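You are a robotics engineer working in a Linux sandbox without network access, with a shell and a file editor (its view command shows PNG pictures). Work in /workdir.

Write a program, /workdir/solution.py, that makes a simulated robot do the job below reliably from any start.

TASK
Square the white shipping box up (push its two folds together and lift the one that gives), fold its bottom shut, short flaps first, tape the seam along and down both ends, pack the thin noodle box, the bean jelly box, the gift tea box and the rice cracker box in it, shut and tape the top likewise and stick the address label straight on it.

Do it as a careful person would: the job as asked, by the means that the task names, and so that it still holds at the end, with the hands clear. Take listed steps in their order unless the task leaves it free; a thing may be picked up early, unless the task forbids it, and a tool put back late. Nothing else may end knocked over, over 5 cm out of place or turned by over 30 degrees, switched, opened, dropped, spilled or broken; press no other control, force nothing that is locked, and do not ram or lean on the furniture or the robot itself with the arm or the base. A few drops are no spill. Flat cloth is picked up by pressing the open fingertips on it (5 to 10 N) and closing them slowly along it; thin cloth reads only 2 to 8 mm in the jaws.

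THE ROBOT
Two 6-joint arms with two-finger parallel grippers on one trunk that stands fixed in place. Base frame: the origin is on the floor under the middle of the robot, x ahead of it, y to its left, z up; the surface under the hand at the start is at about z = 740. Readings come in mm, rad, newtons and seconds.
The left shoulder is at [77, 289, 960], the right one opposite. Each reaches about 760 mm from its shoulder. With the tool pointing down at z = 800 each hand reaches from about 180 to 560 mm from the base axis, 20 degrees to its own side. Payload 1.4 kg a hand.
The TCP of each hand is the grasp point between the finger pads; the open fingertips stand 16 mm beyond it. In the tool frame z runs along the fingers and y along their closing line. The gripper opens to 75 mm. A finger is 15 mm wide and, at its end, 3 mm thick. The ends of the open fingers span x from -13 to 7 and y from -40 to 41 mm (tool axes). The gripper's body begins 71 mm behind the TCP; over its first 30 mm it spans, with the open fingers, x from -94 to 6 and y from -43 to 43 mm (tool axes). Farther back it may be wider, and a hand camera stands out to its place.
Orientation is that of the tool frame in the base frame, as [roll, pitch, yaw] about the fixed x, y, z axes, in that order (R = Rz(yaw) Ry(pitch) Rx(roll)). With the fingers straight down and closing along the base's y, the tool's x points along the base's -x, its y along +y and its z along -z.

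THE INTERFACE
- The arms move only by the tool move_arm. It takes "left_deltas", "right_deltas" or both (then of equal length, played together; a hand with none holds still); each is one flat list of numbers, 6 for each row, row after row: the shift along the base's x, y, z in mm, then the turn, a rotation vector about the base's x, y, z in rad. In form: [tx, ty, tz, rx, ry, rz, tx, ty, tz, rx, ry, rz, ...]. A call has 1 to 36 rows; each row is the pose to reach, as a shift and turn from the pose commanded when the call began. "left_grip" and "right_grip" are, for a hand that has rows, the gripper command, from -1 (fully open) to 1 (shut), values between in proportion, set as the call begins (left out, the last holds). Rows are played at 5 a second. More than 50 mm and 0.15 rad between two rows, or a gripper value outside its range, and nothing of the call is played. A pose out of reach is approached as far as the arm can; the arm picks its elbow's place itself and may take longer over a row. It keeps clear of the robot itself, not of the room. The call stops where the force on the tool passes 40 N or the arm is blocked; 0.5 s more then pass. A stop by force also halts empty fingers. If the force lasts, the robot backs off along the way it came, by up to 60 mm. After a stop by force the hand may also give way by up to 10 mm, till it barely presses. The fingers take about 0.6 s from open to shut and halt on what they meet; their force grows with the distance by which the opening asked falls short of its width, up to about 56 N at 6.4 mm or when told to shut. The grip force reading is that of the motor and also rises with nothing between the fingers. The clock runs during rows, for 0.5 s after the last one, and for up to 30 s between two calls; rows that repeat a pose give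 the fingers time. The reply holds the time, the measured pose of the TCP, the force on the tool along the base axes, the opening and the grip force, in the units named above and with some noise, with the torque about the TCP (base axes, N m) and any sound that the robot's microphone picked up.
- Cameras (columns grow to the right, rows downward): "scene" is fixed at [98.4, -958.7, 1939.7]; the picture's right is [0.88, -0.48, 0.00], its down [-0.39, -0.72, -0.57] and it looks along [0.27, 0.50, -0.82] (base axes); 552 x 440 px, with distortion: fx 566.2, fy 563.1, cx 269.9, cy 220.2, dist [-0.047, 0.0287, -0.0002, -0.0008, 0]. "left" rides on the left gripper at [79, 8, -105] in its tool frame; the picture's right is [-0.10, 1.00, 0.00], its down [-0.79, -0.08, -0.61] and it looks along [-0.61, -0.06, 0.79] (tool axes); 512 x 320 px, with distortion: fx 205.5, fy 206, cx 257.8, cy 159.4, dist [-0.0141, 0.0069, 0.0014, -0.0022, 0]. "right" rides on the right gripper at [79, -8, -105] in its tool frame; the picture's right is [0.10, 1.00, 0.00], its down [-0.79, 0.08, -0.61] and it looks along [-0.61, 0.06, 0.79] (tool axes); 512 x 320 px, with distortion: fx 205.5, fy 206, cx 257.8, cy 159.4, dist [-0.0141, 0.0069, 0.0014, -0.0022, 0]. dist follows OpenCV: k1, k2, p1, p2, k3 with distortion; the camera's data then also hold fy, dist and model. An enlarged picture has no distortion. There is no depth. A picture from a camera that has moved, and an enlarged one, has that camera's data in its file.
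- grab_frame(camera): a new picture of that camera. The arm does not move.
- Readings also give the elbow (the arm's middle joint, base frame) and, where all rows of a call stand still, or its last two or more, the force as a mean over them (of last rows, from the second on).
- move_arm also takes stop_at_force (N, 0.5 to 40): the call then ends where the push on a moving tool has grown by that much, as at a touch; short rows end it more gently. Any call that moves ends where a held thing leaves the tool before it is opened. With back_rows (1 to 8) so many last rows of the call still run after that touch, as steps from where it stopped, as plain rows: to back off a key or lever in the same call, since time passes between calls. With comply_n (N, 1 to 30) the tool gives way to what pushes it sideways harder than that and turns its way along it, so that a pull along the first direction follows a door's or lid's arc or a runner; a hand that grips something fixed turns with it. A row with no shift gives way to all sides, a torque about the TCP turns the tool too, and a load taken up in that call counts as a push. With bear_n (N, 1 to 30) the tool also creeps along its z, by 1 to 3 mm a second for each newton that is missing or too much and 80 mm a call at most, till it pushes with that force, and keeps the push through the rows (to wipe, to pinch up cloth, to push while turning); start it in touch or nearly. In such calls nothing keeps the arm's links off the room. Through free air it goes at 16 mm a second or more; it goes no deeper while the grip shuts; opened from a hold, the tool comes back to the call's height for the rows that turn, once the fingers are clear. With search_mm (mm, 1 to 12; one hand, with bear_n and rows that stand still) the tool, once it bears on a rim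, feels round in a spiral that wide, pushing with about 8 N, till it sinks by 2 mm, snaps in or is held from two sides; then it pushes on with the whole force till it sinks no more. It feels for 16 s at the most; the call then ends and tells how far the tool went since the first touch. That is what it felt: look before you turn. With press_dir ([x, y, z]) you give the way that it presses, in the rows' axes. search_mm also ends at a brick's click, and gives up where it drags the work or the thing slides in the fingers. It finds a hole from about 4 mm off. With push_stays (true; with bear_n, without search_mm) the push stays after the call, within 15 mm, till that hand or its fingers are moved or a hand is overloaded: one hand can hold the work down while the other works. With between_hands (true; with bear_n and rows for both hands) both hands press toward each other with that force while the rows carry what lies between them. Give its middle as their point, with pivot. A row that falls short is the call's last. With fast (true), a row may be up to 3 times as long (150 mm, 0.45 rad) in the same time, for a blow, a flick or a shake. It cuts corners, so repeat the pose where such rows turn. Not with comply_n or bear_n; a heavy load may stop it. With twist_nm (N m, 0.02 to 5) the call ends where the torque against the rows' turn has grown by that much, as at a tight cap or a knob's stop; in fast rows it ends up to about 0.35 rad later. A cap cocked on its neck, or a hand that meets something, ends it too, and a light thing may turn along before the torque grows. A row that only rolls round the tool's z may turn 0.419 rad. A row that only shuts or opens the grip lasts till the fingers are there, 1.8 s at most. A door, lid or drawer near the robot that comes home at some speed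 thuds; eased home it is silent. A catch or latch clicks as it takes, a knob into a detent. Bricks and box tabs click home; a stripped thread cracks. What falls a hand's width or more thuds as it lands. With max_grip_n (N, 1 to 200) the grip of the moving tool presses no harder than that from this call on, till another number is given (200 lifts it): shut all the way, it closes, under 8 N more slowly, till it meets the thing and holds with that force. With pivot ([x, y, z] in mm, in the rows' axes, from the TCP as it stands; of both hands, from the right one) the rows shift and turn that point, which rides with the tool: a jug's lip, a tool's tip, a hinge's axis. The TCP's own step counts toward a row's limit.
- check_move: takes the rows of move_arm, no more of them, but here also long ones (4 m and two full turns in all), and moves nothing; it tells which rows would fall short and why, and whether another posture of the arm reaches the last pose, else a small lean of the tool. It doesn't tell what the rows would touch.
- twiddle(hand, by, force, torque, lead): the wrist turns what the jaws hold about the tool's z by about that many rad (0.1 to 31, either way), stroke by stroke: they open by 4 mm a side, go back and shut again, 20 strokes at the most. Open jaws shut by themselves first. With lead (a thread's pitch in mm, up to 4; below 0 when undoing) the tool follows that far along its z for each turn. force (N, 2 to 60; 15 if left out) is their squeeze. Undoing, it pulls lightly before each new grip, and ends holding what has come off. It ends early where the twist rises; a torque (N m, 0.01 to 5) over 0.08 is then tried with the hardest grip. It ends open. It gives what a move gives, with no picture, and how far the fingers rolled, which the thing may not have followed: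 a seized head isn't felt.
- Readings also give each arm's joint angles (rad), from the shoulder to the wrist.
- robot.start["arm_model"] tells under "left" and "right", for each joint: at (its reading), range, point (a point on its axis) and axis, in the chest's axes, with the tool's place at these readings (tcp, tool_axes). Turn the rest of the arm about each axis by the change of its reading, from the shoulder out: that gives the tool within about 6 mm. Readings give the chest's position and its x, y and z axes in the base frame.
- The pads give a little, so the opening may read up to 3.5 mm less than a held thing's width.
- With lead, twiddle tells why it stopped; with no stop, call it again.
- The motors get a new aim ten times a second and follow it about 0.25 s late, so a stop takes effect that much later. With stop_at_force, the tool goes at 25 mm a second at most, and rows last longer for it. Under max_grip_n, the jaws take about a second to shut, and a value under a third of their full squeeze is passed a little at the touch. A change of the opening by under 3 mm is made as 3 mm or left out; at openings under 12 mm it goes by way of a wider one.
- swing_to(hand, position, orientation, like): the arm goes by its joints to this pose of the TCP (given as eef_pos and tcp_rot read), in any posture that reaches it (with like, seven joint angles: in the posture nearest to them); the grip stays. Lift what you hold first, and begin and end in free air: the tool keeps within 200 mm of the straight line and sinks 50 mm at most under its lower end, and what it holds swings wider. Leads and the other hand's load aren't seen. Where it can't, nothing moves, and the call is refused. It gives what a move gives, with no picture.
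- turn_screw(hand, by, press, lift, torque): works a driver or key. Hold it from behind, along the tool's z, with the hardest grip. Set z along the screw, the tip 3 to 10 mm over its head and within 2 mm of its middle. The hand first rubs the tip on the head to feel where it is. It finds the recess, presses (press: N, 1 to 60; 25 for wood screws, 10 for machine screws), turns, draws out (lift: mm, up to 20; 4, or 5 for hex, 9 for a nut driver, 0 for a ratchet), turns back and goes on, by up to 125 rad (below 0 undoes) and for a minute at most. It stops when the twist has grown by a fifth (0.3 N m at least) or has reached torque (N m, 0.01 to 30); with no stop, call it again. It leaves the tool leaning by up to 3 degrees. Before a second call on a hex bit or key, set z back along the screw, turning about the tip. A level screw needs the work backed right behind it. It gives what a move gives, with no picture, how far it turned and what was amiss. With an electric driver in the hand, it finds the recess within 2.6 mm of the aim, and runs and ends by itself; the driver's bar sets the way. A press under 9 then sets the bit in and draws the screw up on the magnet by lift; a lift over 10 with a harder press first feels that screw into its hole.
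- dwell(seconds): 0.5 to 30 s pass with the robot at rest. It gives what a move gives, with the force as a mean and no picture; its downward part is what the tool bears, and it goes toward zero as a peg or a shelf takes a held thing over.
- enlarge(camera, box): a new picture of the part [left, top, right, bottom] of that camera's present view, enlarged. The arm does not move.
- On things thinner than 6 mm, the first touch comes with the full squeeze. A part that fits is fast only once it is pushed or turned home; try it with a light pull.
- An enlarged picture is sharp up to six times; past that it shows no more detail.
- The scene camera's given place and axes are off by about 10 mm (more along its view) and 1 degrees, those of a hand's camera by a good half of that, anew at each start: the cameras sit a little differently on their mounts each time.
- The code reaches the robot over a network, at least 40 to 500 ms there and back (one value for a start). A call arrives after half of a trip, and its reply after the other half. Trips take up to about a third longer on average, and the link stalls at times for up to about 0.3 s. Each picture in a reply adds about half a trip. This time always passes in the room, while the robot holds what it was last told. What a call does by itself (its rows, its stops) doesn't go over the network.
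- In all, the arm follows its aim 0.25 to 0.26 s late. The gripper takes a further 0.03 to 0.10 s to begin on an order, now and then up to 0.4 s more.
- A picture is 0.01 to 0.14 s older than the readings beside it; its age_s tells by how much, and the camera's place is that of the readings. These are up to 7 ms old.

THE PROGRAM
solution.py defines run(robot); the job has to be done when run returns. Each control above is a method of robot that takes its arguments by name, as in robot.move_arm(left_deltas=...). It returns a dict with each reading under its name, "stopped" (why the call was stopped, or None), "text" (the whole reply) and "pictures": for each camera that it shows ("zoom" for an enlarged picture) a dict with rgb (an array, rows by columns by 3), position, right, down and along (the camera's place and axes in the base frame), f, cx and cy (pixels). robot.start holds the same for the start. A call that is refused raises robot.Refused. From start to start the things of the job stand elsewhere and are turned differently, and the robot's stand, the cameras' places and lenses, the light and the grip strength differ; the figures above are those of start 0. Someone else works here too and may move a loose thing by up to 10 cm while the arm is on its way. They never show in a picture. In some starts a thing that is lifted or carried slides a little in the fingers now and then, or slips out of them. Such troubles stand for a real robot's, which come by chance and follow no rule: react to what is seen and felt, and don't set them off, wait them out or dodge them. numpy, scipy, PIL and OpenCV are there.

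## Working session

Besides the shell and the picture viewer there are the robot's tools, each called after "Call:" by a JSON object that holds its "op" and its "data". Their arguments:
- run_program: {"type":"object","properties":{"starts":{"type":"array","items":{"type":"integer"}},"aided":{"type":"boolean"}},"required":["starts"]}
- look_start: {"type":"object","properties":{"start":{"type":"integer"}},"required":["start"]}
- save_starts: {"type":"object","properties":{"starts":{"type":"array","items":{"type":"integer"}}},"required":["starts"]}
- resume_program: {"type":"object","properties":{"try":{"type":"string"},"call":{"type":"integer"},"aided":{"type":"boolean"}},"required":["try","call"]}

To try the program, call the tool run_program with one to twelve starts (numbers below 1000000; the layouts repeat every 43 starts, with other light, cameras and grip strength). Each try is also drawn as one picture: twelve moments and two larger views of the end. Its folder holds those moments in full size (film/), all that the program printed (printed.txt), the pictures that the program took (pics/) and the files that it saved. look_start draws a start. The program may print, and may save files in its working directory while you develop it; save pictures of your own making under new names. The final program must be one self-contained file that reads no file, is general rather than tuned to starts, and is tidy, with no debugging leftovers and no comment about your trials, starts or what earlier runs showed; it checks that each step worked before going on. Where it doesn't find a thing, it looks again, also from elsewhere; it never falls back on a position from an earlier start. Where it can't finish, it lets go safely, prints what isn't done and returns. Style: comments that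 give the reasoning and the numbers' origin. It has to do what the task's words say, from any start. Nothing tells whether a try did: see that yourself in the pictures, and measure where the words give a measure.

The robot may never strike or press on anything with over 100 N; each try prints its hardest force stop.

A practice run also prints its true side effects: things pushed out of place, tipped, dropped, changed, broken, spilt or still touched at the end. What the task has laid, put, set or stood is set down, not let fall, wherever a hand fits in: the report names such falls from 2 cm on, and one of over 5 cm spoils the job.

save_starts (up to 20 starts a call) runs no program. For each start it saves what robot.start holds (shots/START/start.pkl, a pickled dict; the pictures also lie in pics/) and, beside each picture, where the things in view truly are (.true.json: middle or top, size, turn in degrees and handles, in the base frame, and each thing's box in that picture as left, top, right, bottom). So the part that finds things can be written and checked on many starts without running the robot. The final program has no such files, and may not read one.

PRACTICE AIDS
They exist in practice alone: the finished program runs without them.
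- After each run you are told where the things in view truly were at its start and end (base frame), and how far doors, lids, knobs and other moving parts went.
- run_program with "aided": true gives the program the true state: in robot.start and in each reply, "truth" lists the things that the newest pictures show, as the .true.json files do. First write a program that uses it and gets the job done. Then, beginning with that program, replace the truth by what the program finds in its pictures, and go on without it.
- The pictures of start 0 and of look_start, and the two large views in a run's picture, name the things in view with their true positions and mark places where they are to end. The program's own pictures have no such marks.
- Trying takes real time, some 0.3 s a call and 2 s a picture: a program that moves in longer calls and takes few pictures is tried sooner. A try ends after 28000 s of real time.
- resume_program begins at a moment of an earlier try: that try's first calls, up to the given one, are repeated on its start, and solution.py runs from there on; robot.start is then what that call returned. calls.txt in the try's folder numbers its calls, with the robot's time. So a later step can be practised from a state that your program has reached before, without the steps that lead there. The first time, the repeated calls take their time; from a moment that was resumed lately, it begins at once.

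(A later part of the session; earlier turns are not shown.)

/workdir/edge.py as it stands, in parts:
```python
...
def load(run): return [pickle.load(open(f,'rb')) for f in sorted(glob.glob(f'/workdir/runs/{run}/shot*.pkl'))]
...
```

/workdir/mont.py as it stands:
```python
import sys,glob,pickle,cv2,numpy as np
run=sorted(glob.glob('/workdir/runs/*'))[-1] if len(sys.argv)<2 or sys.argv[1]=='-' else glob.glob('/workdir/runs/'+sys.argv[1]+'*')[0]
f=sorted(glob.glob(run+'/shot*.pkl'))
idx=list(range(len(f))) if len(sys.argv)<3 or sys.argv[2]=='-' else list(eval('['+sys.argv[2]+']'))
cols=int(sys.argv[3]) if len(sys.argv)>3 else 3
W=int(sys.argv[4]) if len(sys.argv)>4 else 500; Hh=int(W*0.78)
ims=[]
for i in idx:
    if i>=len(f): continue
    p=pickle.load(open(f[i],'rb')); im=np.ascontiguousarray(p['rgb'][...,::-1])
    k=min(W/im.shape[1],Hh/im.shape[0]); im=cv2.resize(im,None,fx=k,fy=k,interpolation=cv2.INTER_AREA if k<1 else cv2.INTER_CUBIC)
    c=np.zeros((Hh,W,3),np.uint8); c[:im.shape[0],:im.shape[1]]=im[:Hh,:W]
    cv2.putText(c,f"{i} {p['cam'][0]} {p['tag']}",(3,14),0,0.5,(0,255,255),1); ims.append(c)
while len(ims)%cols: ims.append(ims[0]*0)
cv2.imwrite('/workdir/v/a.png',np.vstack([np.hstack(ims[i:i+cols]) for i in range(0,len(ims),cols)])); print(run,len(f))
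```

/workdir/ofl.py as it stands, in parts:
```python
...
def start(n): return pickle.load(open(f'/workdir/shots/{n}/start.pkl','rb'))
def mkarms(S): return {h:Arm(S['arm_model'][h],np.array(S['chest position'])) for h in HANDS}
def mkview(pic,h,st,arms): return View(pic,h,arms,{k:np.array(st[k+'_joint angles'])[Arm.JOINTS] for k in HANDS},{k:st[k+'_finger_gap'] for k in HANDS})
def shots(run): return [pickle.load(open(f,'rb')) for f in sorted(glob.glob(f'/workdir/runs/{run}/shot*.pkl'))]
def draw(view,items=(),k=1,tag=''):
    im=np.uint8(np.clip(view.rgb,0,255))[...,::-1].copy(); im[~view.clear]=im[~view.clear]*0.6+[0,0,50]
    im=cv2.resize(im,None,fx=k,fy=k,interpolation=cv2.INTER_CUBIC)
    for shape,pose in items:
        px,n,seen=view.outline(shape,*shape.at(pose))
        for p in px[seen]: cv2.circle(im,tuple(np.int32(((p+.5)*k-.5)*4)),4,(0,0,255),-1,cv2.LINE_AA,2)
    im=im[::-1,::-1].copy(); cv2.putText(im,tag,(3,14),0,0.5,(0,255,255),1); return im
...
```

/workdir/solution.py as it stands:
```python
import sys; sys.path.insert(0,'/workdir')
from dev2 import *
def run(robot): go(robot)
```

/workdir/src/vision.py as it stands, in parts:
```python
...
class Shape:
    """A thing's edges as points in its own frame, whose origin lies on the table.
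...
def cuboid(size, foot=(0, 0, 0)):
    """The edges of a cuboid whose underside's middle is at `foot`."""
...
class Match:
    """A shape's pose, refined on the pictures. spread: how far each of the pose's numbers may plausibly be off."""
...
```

```bash
cd /workdir && grep "fold_short" runs/065_start11/moves.txt | cut -c1-200; cat runs/048_start0/solution.py | sed -n 8,36p; python3 - <<'E'
import pickle,glob
for i,f in enumerate(sorted(glob.glob('/workdir/runs/065_start11/shot*.pkl'))):
    p=pickle.load(open(f,'rb'))
    if 140<p['call']<200: print(i,p['call'],p['cam'],end='; ')
E
```

```text
172 348.8 fold_short_flaps:61 l tip=[373.6 -87.7 998. ] d=[0.1 0.8 1.9] F=[-1.4  1.2 -1.6] g=0.0 r tip=[ 311.4 -437.8  960.3] d=[ 1.4 -1.8  1.7] F=[-1.7  1.  -0.3] g=0.0 
173 350.2 fold_short_flaps:62 l tip=[ 373.3 -127.2  998.6] d=[-0.1  1.5  2.6] F=[-4.1  3.7 -0.8] g=0.0 r tip=[ 376.6 -457.9  908.3] d=[-1.8 -1.2 -0.4] F=[ 2.1 -1.9 -1. ] g=0.0 
174 352.0 fold_short_flaps:63 r tip=[ 376.6 -417.9  907.3] d=[-1.3 -2.1 -1.8] F=[ 1.7 -3.7  0.3] g=0.0 
175 356.7 fold_short_flaps:64 l tip=[ 372.7 -215.5  922.7] d=[  4.6 -11.8  29.9] F=[ 1.4 -0.7  6.2] g=0.0 
176 359.8 fold_short_flaps:65 l tip=[ 373.7 -138.4 1003.5] d=[-0.2 -1.1 -0.1] F=[ 5.8 -7.3  2.1] g=0.0 
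177 361.8 fold_short_flaps:66 l tip=[ 392.5 -132.5  902.5] d=[-0.9 -2.4  3.7] F=[-1.1  0.5 -0.3] g=0.0 r tip=[ 345.8 -465.1  938. ] d=[ 1.   0.2 -1.3] F=[ 3.6 -4.9 -0.4] g=0.0 
178 363.3 fold_short_flaps:67 l tip=[ 394.4 -166.2  902.1] d=[-0.   0.1  2.7] F=[-3.7  2.9 -0.4] g=0.0 
179 366.6 fold_short_flaps:68 r tip=[ 387.6 -484.4 1025.4] d=[-1.   0.5 -3.7] F=[-2.1  1.5 -2.1] g=74.7 
180 368.4 fold_short_flaps:69 r tip=[ 386.4 -393.9  994.9] d=[-0.6 -0.2 -0.4] F=[ 2.5 -1.4  3.7] g=74.7 
181 372.5 fold_short_flaps:70 r tip=[ 391.  -314.2  937.1] d=[ 8.1  4.3 24.1] F=[-6.4 -1.2  6.7] g=75.0 
182 374.8 fold_short_flaps:71 l tip=[ 387.7 -195.6  988.7] d=[12.5 13.6  1.9] F=[-6.4 11.  -1.8] g=0.0 
183 377.8 fold_short_flaps:72 l tip=[ 399.2 -204.8  924.4] d=[30.1 -4.  39.6] F=[3.8 1.1 6.3] g=0.0 
184 380.3 fold_short_flaps:73 r tip=[ 394.5 -300.1  933.7] d=[14.4 -9.7 30.5] F=[-2.5 -5.1 12.6] g=74.4 
185 383.1 fold_short_flaps:74 l tip=[ 374.8 -165.9 1021.5] d=[ 0.8 -2.3 -2.4] F=[ 3.9 -4.5  1.4] g=0.0 
RL=tool(-Z+np.tan(np.radians(57))*u+np.tan(np.radians(8))*v,-Z)
sl=lambda phi,push=0,off=0: arc(-u,RL,phi,push,off,-20*v,np.interp(phi,[45,90],[72,46]),np.interp(phi,[0,70,90],[12,8,5]))
sr=lambda phi,push=0,off=0,r=None: arc(u,leaning(u,0,np.interp(phi,[0,90],[20,10])),phi,push,off,-37.5*u-10*v,r or np.interp(phi,[0,45,90],[70,68,55]),2)
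bridge=lambda up,push: (*by_tip(c-10*v+(186+up)*Z,leaning(u,0,10+max(0,up)/8)),-push*Z)
backl=lambda off,up=0: by_tip(c-(125+off)*u+0*v+(150+up)*Z,RL)
backr=lambda off,up=0: by_tip(c+(126+off)*u-20*v+(168+up)*Z,RB(36,22,0))
RG=tool(sind(82)*u-cosd(82)*Z,-Z)
def held(side,phi,back=0,down=0):
    T=turn(side*u,phi); R=T@RG
    return c+side*87*v+187.5*Z+T@(-103*u+66*Z)-back*R[:,2],R,-down*Z
RP=tool(sind(55)*u-cosd(55)*Z,-Z)
press=lambda up,push: (*by_tip(c-70*u+(193+up)*Z,RP),-push*Z)
def run(robot):
    b=Job(robot,'/workdir/runs/037_start0/short.ck')
    def rep(tag,look=True):
        b.shot(); b.angles(tag); b.rep('')
        if look: b.look(c+184*Z,450,tag)
        if np.linalg.norm(vec(*b.truth['box']['centre'][:2])-(c-87*v)[:2])>30: raise Trouble('moved')
    W=[(15,0),(27,2),(45,3),(65,3.5),(80,3.5),(96,3.5)]
    b.swing(left=sl(0,0,30)[:2],right=backr(40)); b.move(right=backr(-1),speed=50)
    b.move(left=[sl(*w) for w in W],speed=50); b.move(left=[sl(70,0),sl(45,0,10),sl(10,0,35)],speed=80)
    b.move(left=backl(35),right=[backr(35),backr(80,40)]); b.move(left=backl(-1),speed=50)
    b.swing(right=sr(0,0,110,105)[:2],grip={'right':-1}); b.move(right=sr(0,0,30,105)); b.move(right=sr(5,0,25))
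    b.move(right=[sr(*w) for w in W],speed=50); rep('right')
    b.move(left=[backl(30),sl(10,0,35),sl(45,0,8)]); b.move(left=[sl(*w) for w in ((65,3.5),(80,4),(100,4))],speed=50); rep('fold',0)
    b.move(right=[bridge(3,2),bridge(-12,5)],speed=40); rep('bridge',0)
    b.move(left=[sl(70,0,5),sl(40,0,60)],speed=80); rep('left off'); b.save('bridge')
    b.move(left=held(-1,0,70),grip={'left':-0.2}); b.move(left=held(-1,0),speed=60); b.grip('left',1); rep('gripped')
    b.move(left=[held(-1,a,0,3) for a in (10,25,40)],spin=0.4); rep('near')
50 141 scene; 51 146 scene; 52 149 scene; 53 150 left; 54 151 right; 55 159 scene; 56 161 scene; 57 166 scene; 58 167 left; 59 168 right; 60 169 scene; 61 170 left; 62 171 right; 63 186 scene; 
```

```bash
cd /workdir && python3 mont.py 065_start11 57,58,59,63,64,52 3 480
```

```text
/workdir/runs/065_start11 83
```

View /workdir/v/a.png

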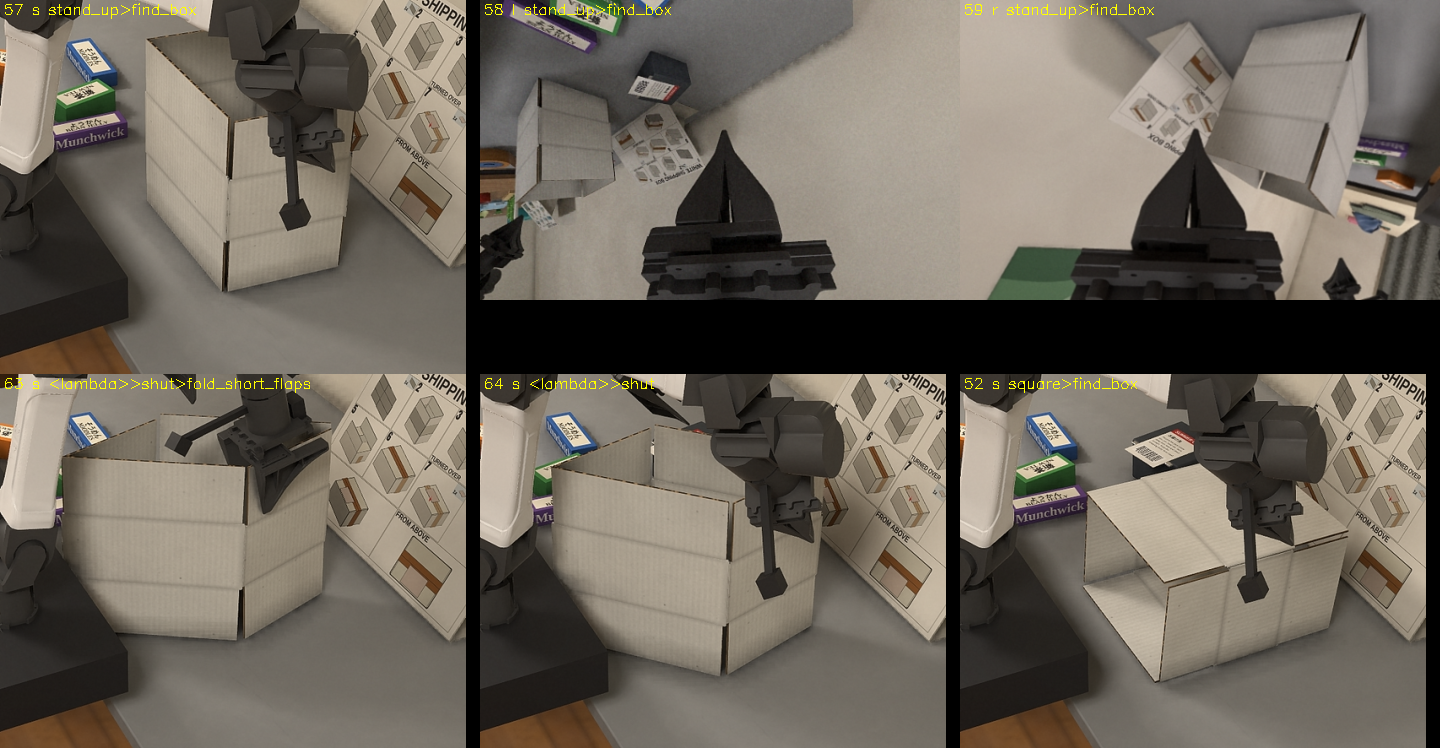

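```bash
cd /workdir && cat >> ofl.py <<'E'
def views_of(run,idx):
    P=shots(run); arms=mkarms(pickle.load(open(f'/workdir/runs/{run}/s0.ck','rb'))['now'] if 0 else start(0)); V=[]
    ck=sorted(glob.glob(f'/workdir/runs/{run}/*.ck'))[0]; import steps3; arms=pickle.load(open(ck,'rb'))['arm']
    for i in idx:
        p=P[i]
        for h in HANDS: arms[h].error=p['error'][h]; arms[h].load=p['load'][h]
        V.append(mkview(p,p['cam'],p['state'],arms))
    return V
E
cat > /tmp/b.py <<'E'
import sys; sys.path.insert(0,'/workdir')
from ofl import *
from steps3 import *
V=views_of('065_start11',[61,62]); shape=Shape(white,cuboid(STANDING[0]),14,sided=False,leans=1); ims=[]
for g in ((395,-277,-89.5,6),(396,-290.5,-89.2,8)):
    m=Match(shape,V,g,spread=(15,15,8,12)); print(m.pose,m.hits,m.seen)
    ims+=[draw(V[0],[(shape,m.pose)],3)[250:800,1000:],draw(V[1],[(shape,m.pose)],3)[250:800+150,60:800][150:]]
print([i.shape for i in ims]); cv2.imwrite('/workdir/v/a.png',np.vstack([np.hstack(ims[:2]),np.hstack(ims[2:])]))
E
python3 /tmp/b.py
```

```text
[ 395.2 -276.7  -89.6    5.7    0.     0.     0. ] 195 287
[ 394.2 -284.6  -89.5    9.8    0.     0.     0. ] 179 261
[(550, 536, 3), (550, 740, 3), (550, 536, 3), (550, 740, 3)]
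```

View /workdir/v/a.png

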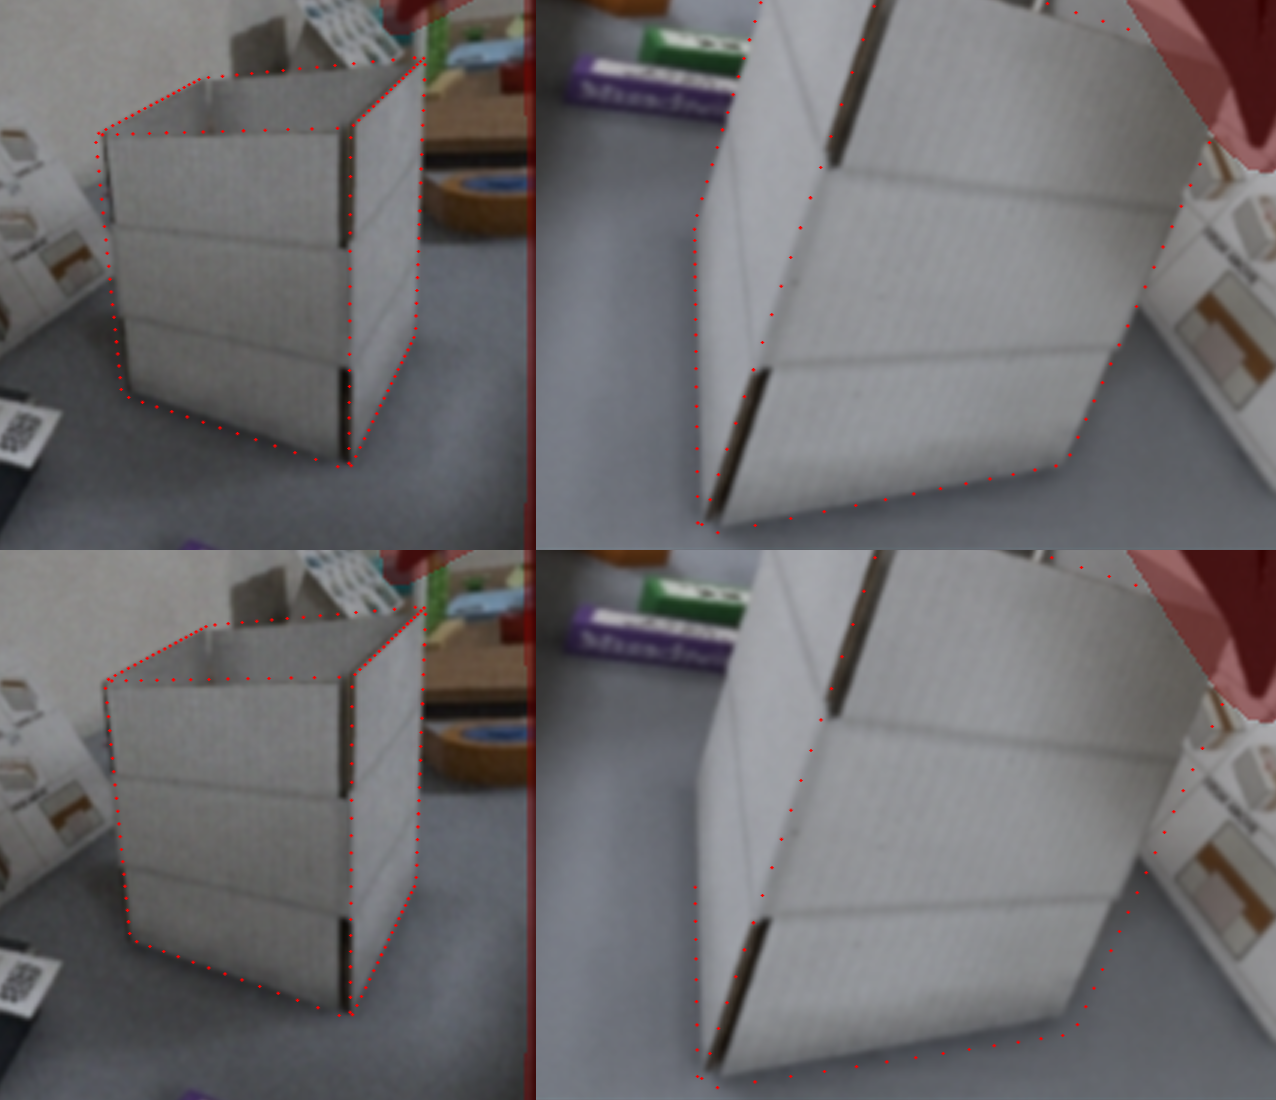

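```bash
cd /workdir && ls && wc -l src/*.py
```

```text
__pycache__
cal0.pkl
cal1.pkl
cal7.pkl
calib.py
calib2.py
calib3.py
col.py
core_old.py
core_v1.py
d.sh
design.py
design2.py
dev.py
dev2.py
dry.py
dry2.py
dv.py
ed.py
edge.py
gr2.py
gun.py
gunreach.py
job.py
job2.py
kin.py
label_try.py
layouts.py
mkcal.py
mont.py
off.py
ofl.py
pack.py
pics
r.sh
reach.py
rect.py
runs
shots
shut.py
solution.py
src
st.py
start0
surv.py
t1.py
t2.py
t3.py
t4.py
t5.py
top.py
v
  371 src/core.py
  344 src/steps1.py
  204 src/steps2.py
  225 src/steps3.py
  150 src/survey.py
  319 src/vision.py
 1613 total
```

```bash
cd /workdir && cat src/core.py
```

```text
import numpy as np
import cv2
from scipy.ndimage import gaussian_filter, map_coordinates
from scipy.optimize import least_squares
from scipy.spatial.transform import Rotation

HANDS = ('left', 'right')
X, Y, Z = np.eye(3)
TABLE = 740.0
TIP = 16.0                      # the fingertips stand this far beyond the TCP


class Trouble(Exception):
    """A step did not work and cannot be mended."""


def vec(*a):
    return np.array(a, float)


def unit(v):
    v = np.asarray(v, float)
    return v / np.linalg.norm(v)


def cross(a, b):
    return np.array([a[1] * b[2] - a[2] * b[1], a[2] * b[0] - a[0] * b[2], a[0] * b[1] - a[1] * b[0]])


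def sind(a):
    return np.sin(np.radians(a))


def cosd(a):
    return np.cos(np.radians(a))


def wrap(a, period=360.0):
    return (a + period / 2) % period - period / 2


def heading(v):
    return float(np.degrees(np.arctan2(v[1], v[0])))


def rot(axis, angle):
    """Rotation matrix about a unit axis, angle in rad."""
    x, y, z = axis
    c, s = np.cos(angle), np.sin(angle)
    k = 1 - c
    return np.array([[c + x * x * k, x * y * k - z * s, x * z * k + y * s],
                     [y * x * k + z * s, c + y * y * k, y * z * k - x * s],
                     [z * x * k - y * s, z * y * k + x * s, c + z * z * k]])


def turn(axis, degrees):
    return rot(axis, np.radians(degrees))


def expm(v):
    n = np.linalg.norm(v)
    return np.eye(3) if n < 1e-12 else rot(np.asarray(v) / n, n)


def logm(R):
    v = vec(R[2, 1] - R[1, 2], R[0, 2] - R[2, 0], R[1, 0] - R[0, 1]) / 2
    s, c = np.linalg.norm(v), (np.trace(R) - 1) / 2
    if c < -0.9:
        return Rotation.from_matrix(R).as_rotvec()
    return v if s < 1e-9 else v * np.arctan2(s, c) / s


def tool(z, x=None, y=None):
    """Tool orientation with the fingers along z and its x (or y) as near to the given one as can be."""
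    z = unit(z)
    x = cross(y, z) if x is None else np.asarray(x, float)
    x = unit(x - z * (x @ z))
    return np.c_[x, cross(z, x), z]


def by_tip(p, R):
    """TCP pose that puts the fingertips at p."""
    return np.asarray(p, float) - TIP * R[:, 2], R


def between(a, b, s):
    return a[0] + (b[0] - a[0]) * s, expm(s * logm(b[1] @ a[1].T)) @ a[1]


def beads(a, b, radius, step=12):
    """Balls (x, y, z, radius) in a row from a to b."""
    n = max(1, int(np.linalg.norm(np.subtract(b, a)) / step))
    return [(*p, radius) for p in np.linspace(a, b, n + 1)]


# ---------------------------------------------------------------- the arms

# The hand as balls in tool axes, measured in pictures of it: one finger with its pad at y = 0, and the rest.
FINGER = np.array([ball for z, back, thick in ((14, -5, 3), (5, -13, 6), (-8, -22, 11), (-22, -33, 15), (-36, -50, 20),
                                               (-50, -93, 25), (-62, -93, 25))
                   for y in {1.5, thick - 1.5} for ball in beads((back, y, z), (4, y, z), 1.5)])
PALM = np.array([ball for y in (-33, -11, 11, 33) for ball in beads((-88, y, -76), (-2, y, -76), 9)])
MOTOR = np.array(beads((-44, 0, -105), (-44, 0, -172), 29))
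STALK = np.array(beads((-10, 0, -120), (75, 0, -120), 5) + [(84, 0, -120, 17)])
WRIST = vec(-44, 0, -166)                               # where the last two joints' axes meet


def hand_parts(pose, gap):
    finger = FINGER + [0, gap / 2, 0, 0]
    return [np.c_[pose[0] + part[:, :3] @ pose[1].T, part[:, 3]] for part in (finger, finger * [1, -1, 1, 1], PALM, MOTOR, STALK)]


class Arm:
    """Kinematics of one arm: as the motors read it, and as it truly stands."""
    JOINTS = [0, 1, 3, 4, 5, 6]                         # the third reading is a fixed dummy
    MASS = (1.24, 0.85, 0.46, 0.35, 0.7)                # kg, upper arm to gripper: rough, they only scale the sag
    SAG = np.radians([0, 0.045, 0.03, 0.42, 0.7, 0])    # rad per N m of gravity, measured with the hand cameras

    STIFF = vec(80, 80, 80, 12, 12, 12)                 # N m per rad by which a joint lags its command

    def __init__(self, model, chest):
        self.at = np.array(model['at'])[self.JOINTS]
        self.range = np.array(model['range'])[self.JOINTS]
        self.range[2, 0] = 0.36                         # the elbow, 1 mm short of the full stretch
        self.point = np.array(model['point'])[self.JOINTS] + chest
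        self.axis = np.array([unit(a) for a in np.array(model['axis'])[self.JOINTS]])
        self.tcp = np.array(model['tcp']) + chest
        self.axes = Rotation.from_matrix(np.array(model['tool_axes']).T).as_matrix()
        self.base = self.point[0]
        # Joint zeros (6, rad), tilt (2, rad) and shift (3, mm) of the foot, shift (3, mm) and turn (3, rad) of the camera.
        self.error = np.zeros(17)
        self.load = (0.0, np.zeros(3))                  # weight (N) and centre (tool axes) of what the hand holds
        self.works_at = TIP * Z                         # the point (tool axes) with which the hand pushes

    def chain(self, q):
        """TCP, tool axes, and each joint's point and axis for these joint angles."""
        R, t, points, axes = np.eye(3), np.zeros(3), [], []
        for p, a, d in zip(self.point, self.axis, q - self.at):
            points.append(R @ p + t)
            axes.append(R @ a)
            step = rot(a, d)
            t = t + R @ (p - step @ p)
            R = R @ step
        return R @ self.tcp + t, R @ self.axes, np.array(points), np.array(axes)

    def sag(self, q):
        p, R, points, axes = self.chain(q)
        centres = np.vstack([(points[1:5] + points[2:6]) / 2, p + R @ vec(-40, 0, -100)])
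        out = np.zeros(6)
        for i in range(1, 5):
            moment = (centres[i - 1:] - points[i]).T @ self.MASS[i - 1:]
            moment += (p + R @ self.load[1] - points[i]) * self.load[0] / 9.81
            out[i] = self.SAG[i] * (axes[i] @ cross(moment, -Z)) * 9.81e-3
        return out

    def command(self, q, push):
        """The pose to command so that the soft joints stand at q while they bear the load and push with this force."""
        p, R, points, axes = self.chain(q)
        torque = (np.cross(axes, p + R @ self.works_at - points) @ push
                  + np.cross(axes, p + R @ self.load[1] - points) @ Z * self.load[0]) / 1000
        return self.chain(np.clip(q + torque / self.STIFF, self.range[:, 0] + 0.004, self.range[:, 1] - 0.004))[:2]

    def foot(self, error):
        R = expm(vec(error[6], error[7], 0))
        return self.base - R @ self.base + error[8:11], R

    def true_pose(self, q, error=None, sag=None):
        error = self.error if error is None else error
        p, R = self.chain(q + error[:6] + (self.sag(q) if sag is None else sag))[:2]
        t, F = self.foot(error)
        return F @ p + t, F @ R

    def parts(self, q, gap):
        """The hand's parts, the wrist, the forearm and the upper arm as they truly stand, each as balls."""
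        p, R, points, axes = self.chain(q + self.error[:6] + self.sag(q))
        wrist = p + R @ WRIST
        out = axes[4] * np.sign(axes[4] @ (points[4] - wrist))
        links = [beads(wrist + 25 * out, wrist + 52 * out, 32) + beads(wrist + 45 * out, points[3], 35),
                 beads(points[3], points[2], 38, 25), beads(points[2], points[1], 42, 25)]
        t, F = self.foot(self.error)
        return [np.c_[part[:, :3] @ F.T + t, part[:, 3]] for part in hand_parts((p, R), gap) + [np.array(k) for k in links]]

    def off_plate(self, q, gap):
        """How far the hand and the forearm stay from the plate that carries the arms."""
        x, y, z, radius = np.vstack(self.parts(q, gap)[:7]).T
        return (np.maximum.reduce([x - 170, np.abs(y) - 440, z - 890]) - radius).min()

    def solve(self, pose, q, steps=40):
        """Joint angles for a pose as the motors would read it, and by how much they miss it (mm)."""
        q = np.array(q, float)
        for _ in range(steps):
            p, R, points, axes = self.chain(q)
            miss = np.r_[pose[0] - p, 200 * logm(pose[1] @ R.T)]        # a rad counts as 200 mm, the hand's length
            if miss @ miss < 0.01:
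                break
            J = np.vstack([np.cross(axes, p - points).T, 200 * axes.T])
            step = np.linalg.solve(J.T @ J + 30 * np.eye(6), J.T @ miss)
            if q[2] + step[2] < self.range[2, 0]:                       # stretched out: the other joints do their best
                J[:, 2] = 0
                step = np.linalg.solve(J.T @ J + 30 * np.eye(6), J.T @ miss)
                step[2] = self.range[2, 0] - q[2]
            step *= min(1.0, 0.5 / np.abs(step).max())
            new = np.clip(q + step, self.range[:, 0] - 0.3, self.range[:, 1] + 0.3)
            if np.abs(new - q).max() < 1e-4:
                break
            q = new
        return q, float(np.linalg.norm(miss))

    def readings_for(self, pose, q):
        """Joint readings at which the tool truly has this pose, and the room left (rad; below 0: out of reach)."""
        t, F = self.foot(self.error)
        true, miss = self.solve((F.T @ (pose[0] - t), F.T @ pose[1]), q + self.error[:6])
        q = true - self.error[:6] - self.sag(true)
        room = min((q - self.range[:, 0]).min(), (self.range[:, 1] - q).min())
        return q, room if miss < 1 else min(room, -miss / 200)

    def posture(self, pose):
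        """As readings_for, starting from an elbow-up posture that faces the pose."""
        wrist = pose[0] + pose[1] @ WRIST
        swing = np.radians(heading(wrist - self.base)) * self.axis[0, 2]
        return self.readings_for(pose, vec(swing, 0.5, 1.3, 0.7, 1.57, 0))


class Robot:
    """Moves the hands in true coordinates, and keeps track of what they were told."""

    def __init__(self, robot):
        self.robot = robot
        self.now = dict(robot.start)
        self.arm = {h: Arm(robot.start['arm_model'][h], np.array(robot.start['chest position'])) for h in HANDS}
        self.aim = {h: self.joints(h) for h in HANDS}            # commanded joint angles
        self.told = {h: self.read_pose(h) for h in HANDS}        # commanded pose, in the motors' terms
        self.push = {h: np.zeros(3) for h in HANDS}              # commanded push

    def call(self, name, **args):
        reply = getattr(self.robot, name)(**args)
        self.now.update(reply)
        return reply

    def joints(self, h):
        return np.array(self.now[h + '_joint angles'])[Arm.JOINTS]

    def read_pose(self, h):
        return np.array(self.now[h + '_eef_pos']), Rotation.from_euler('xyz', self.now[h + '_tcp_rot']).as_matrix()

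    def pose(self, h):
        """Where the TCP truly is."""
        return self.arm[h].true_pose(self.joints(h))

    def goal(self, h):
        """Where the TCP would truly be if it followed its command."""
        return self.arm[h].true_pose(self.aim[h])

    def tip(self, h):
        p, R = self.pose(h)
        return p + TIP * R[:, 2]

    def gap(self, h):
        return self.now[h + '_finger_gap']

    def force(self, h):
        return np.array(self.now[h + '_ft_force'])

    def play(self, tracks, grip=None, **options):
        """Plays rows of (joint readings, push)."""
        poses = {h: [self.told[h]] for h in tracks}
        for k in range(max(len(t) for t in tracks.values())):
            step = {h: (poses[h][-1], self.arm[h].command(*t[min(k, len(t) - 1)])) for h, t in tracks.items()}
            parts = 1 + int(max(max(np.linalg.norm(a[0] - b[0]) / 48, np.linalg.norm(logm(a[1] @ b[1].T)) / 0.145)
                                for a, b in step.values()))         # a row may be 50 mm and 0.15 rad long
            for h, (a, b) in step.items():
                poses[h] += [between(a, b, (i + 1) / parts) for i in range(parts)]
        for first in range(1, len(next(iter(poses.values()))), 36):
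            args = dict(options)
            for h in poses:
                p0, R0 = self.told[h]
                rows = poses[h][first:first + 36]
                args[h + '_deltas'] = [float(x) for p, R in rows for x in np.r_[p - p0, logm(R @ R0.T)]]
                self.told[h] = rows[-1]
                if grip and h in grip and first == 1:
                    args[h + '_grip'] = float(grip[h])
            reply = self.call('move_arm', **args)
            short = [line for line in reply['text'].split('\n') if 'out of reach' in line]
            if reply['stopped'] or short:
                for h in poses:
                    self.aim[h], self.push[h], self.told[h] = self.joints(h), np.zeros(3), self.read_pose(h)
                raise Trouble(reply['stopped'] or short[0])
        for h, t in tracks.items():
            self.aim[h], self.push[h] = t[-1]

    def reach(self, h, pose, q):
        q, room = self.arm[h].readings_for(pose, q)
        if room < -0.06:
            raise Trouble(f'the {h} hand cannot reach {np.round(pose[0])} ({room:.2f}, {np.round(q, 2).tolist()})')
        return np.clip(q, self.arm[h].range[:, 0] + 0.004, self.arm[h].range[:, 1] - 0.004)

    def room(self, h, poses, gap=0.0):
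        """The least room (rad) that the joints have along these poses; 50 mm to the robot's plate count as a rad."""
        arm, q, least = self.arm[h], None, 1.0
        for pose in poses:
            q, room = arm.posture(pose) if q is None else arm.readings_for(pose, q)
            least = min(least, room, arm.off_plate(q, gap) / 50)
            if least < -0.3:
                break
        return least

    def choose(self, h, way, options, enough=0.15):
        """The first of the options for which the poses way(*option) are well in reach, else the one nearest to it."""
        best = None
        for option in options:
            room = self.room(h, way(*option))
            if room >= enough:
                return option
            if best is None or room > best[0]:
                best = room, option
        return best[1]

    def move(self, left=None, right=None, speed=150, spin=0.6, hold=0, grip=None, **options):
        """Straight lines through poses (place, axes and, if given, a push in N), both hands in step.

        speed is in mm/s and spin in rad/s; a push changes by 12 N a second at most."""
        ways = {h: w if isinstance(w, list) else [w] for h, w in zip(HANDS, (left, right)) if w is not None}
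        legs = max(len(w) for w in ways.values())
        for h, w in ways.items():
            w = [(*pose, np.zeros(3))[:3] for pose in w]
            ways[h] = [(*self.goal(h), self.push[h])] + w + [w[-1]] * (legs - len(w))
        tracks = {h: [(self.aim[h], self.push[h])] for h in ways}
        for k in range(legs):
            time = max(max(np.linalg.norm(w[k + 1][0] - w[k][0]) / speed + np.linalg.norm(w[k + 1][2] - w[k][2]) / 12,
                           np.linalg.norm(logm(w[k + 1][1] @ w[k][1].T)) / spin) for w in ways.values())
            n = max(1, int(np.ceil(time * 5 - 0.05)))               # five rows a second
            for h, w in ways.items():
                for s in np.arange(1, n + 1) / n:
                    q = self.reach(h, between(w[k], w[k + 1], s), tracks[h][-1][0])
                    tracks[h].append((q, w[k][2] + (w[k + 1][2] - w[k][2]) * s))
        self.play({h: t[1:] + t[-1:] * hold for h, t in tracks.items()}, grip, **options)

    def swing(self, left=None, right=None, speed=220, spin=0.7, hold=0, grip=None):
        """Goes to a pose, or to joint angles, by the joints, which gets round the wrist's limits."""
        tracks = {}
        for h, pose in zip(HANDS, (left, right)):
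            if pose is None:
                continue
            arm, start, n = self.arm[h], self.aim[h], 4
            end, room = arm.posture(pose) if isinstance(pose, tuple) else (pose, 0)
            if room < 0:
                raise Trouble(f'the {h} hand cannot reach {np.round(pose[0])} ({room:.2f}, {np.round(end, 2).tolist()})')
            while True:
                rows = [arm.chain(start + (end - start) * i / n)[:2] for i in range(n + 1)]
                load = 5 * max(max(np.linalg.norm(a[0] - b[0]) / speed, np.linalg.norm(logm(a[1] @ b[1].T)) / spin)
                               for a, b in zip(rows, rows[1:]))
                if load <= 1:
                    break
                n = int(n * load) + 1
            tracks[h] = [(start + (end - start) * min(1, (i + 1) / n), np.zeros(3)) for i in range(n + hold)]
        self.play(tracks, grip)

    def settle(self, left=None, right=None, within=1.2, tries=3):
        """In free air: makes up for the joints' friction, which leaves the tool some mm short of its command."""
        want = {h: self.reach(h, p, self.aim[h]) for h, p in zip(HANDS, (left, right)) if p is not None}
        for _ in range(tries):
            miss = {h: np.linalg.norm(self.arm[h].true_pose(q)[0] - self.pose(h)[0]) for h, q in want.items()}
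            if max(miss.values()) > 22:                             # far more than friction and a load explain
                raise Trouble('something is in the way of a hand')
            tracks = {h: [(self.aim[h] + np.clip(q - self.joints(h), -0.03, 0.03), np.zeros(3))] for h, q in want.items() if miss[h] > within}
            if not tracks:
                break
            self.play(tracks)

    def grip(self, h, value, rows=4, **options):
        self.play({h: [(self.aim[h], self.push[h])] * rows}, {h: value}, **options)
```

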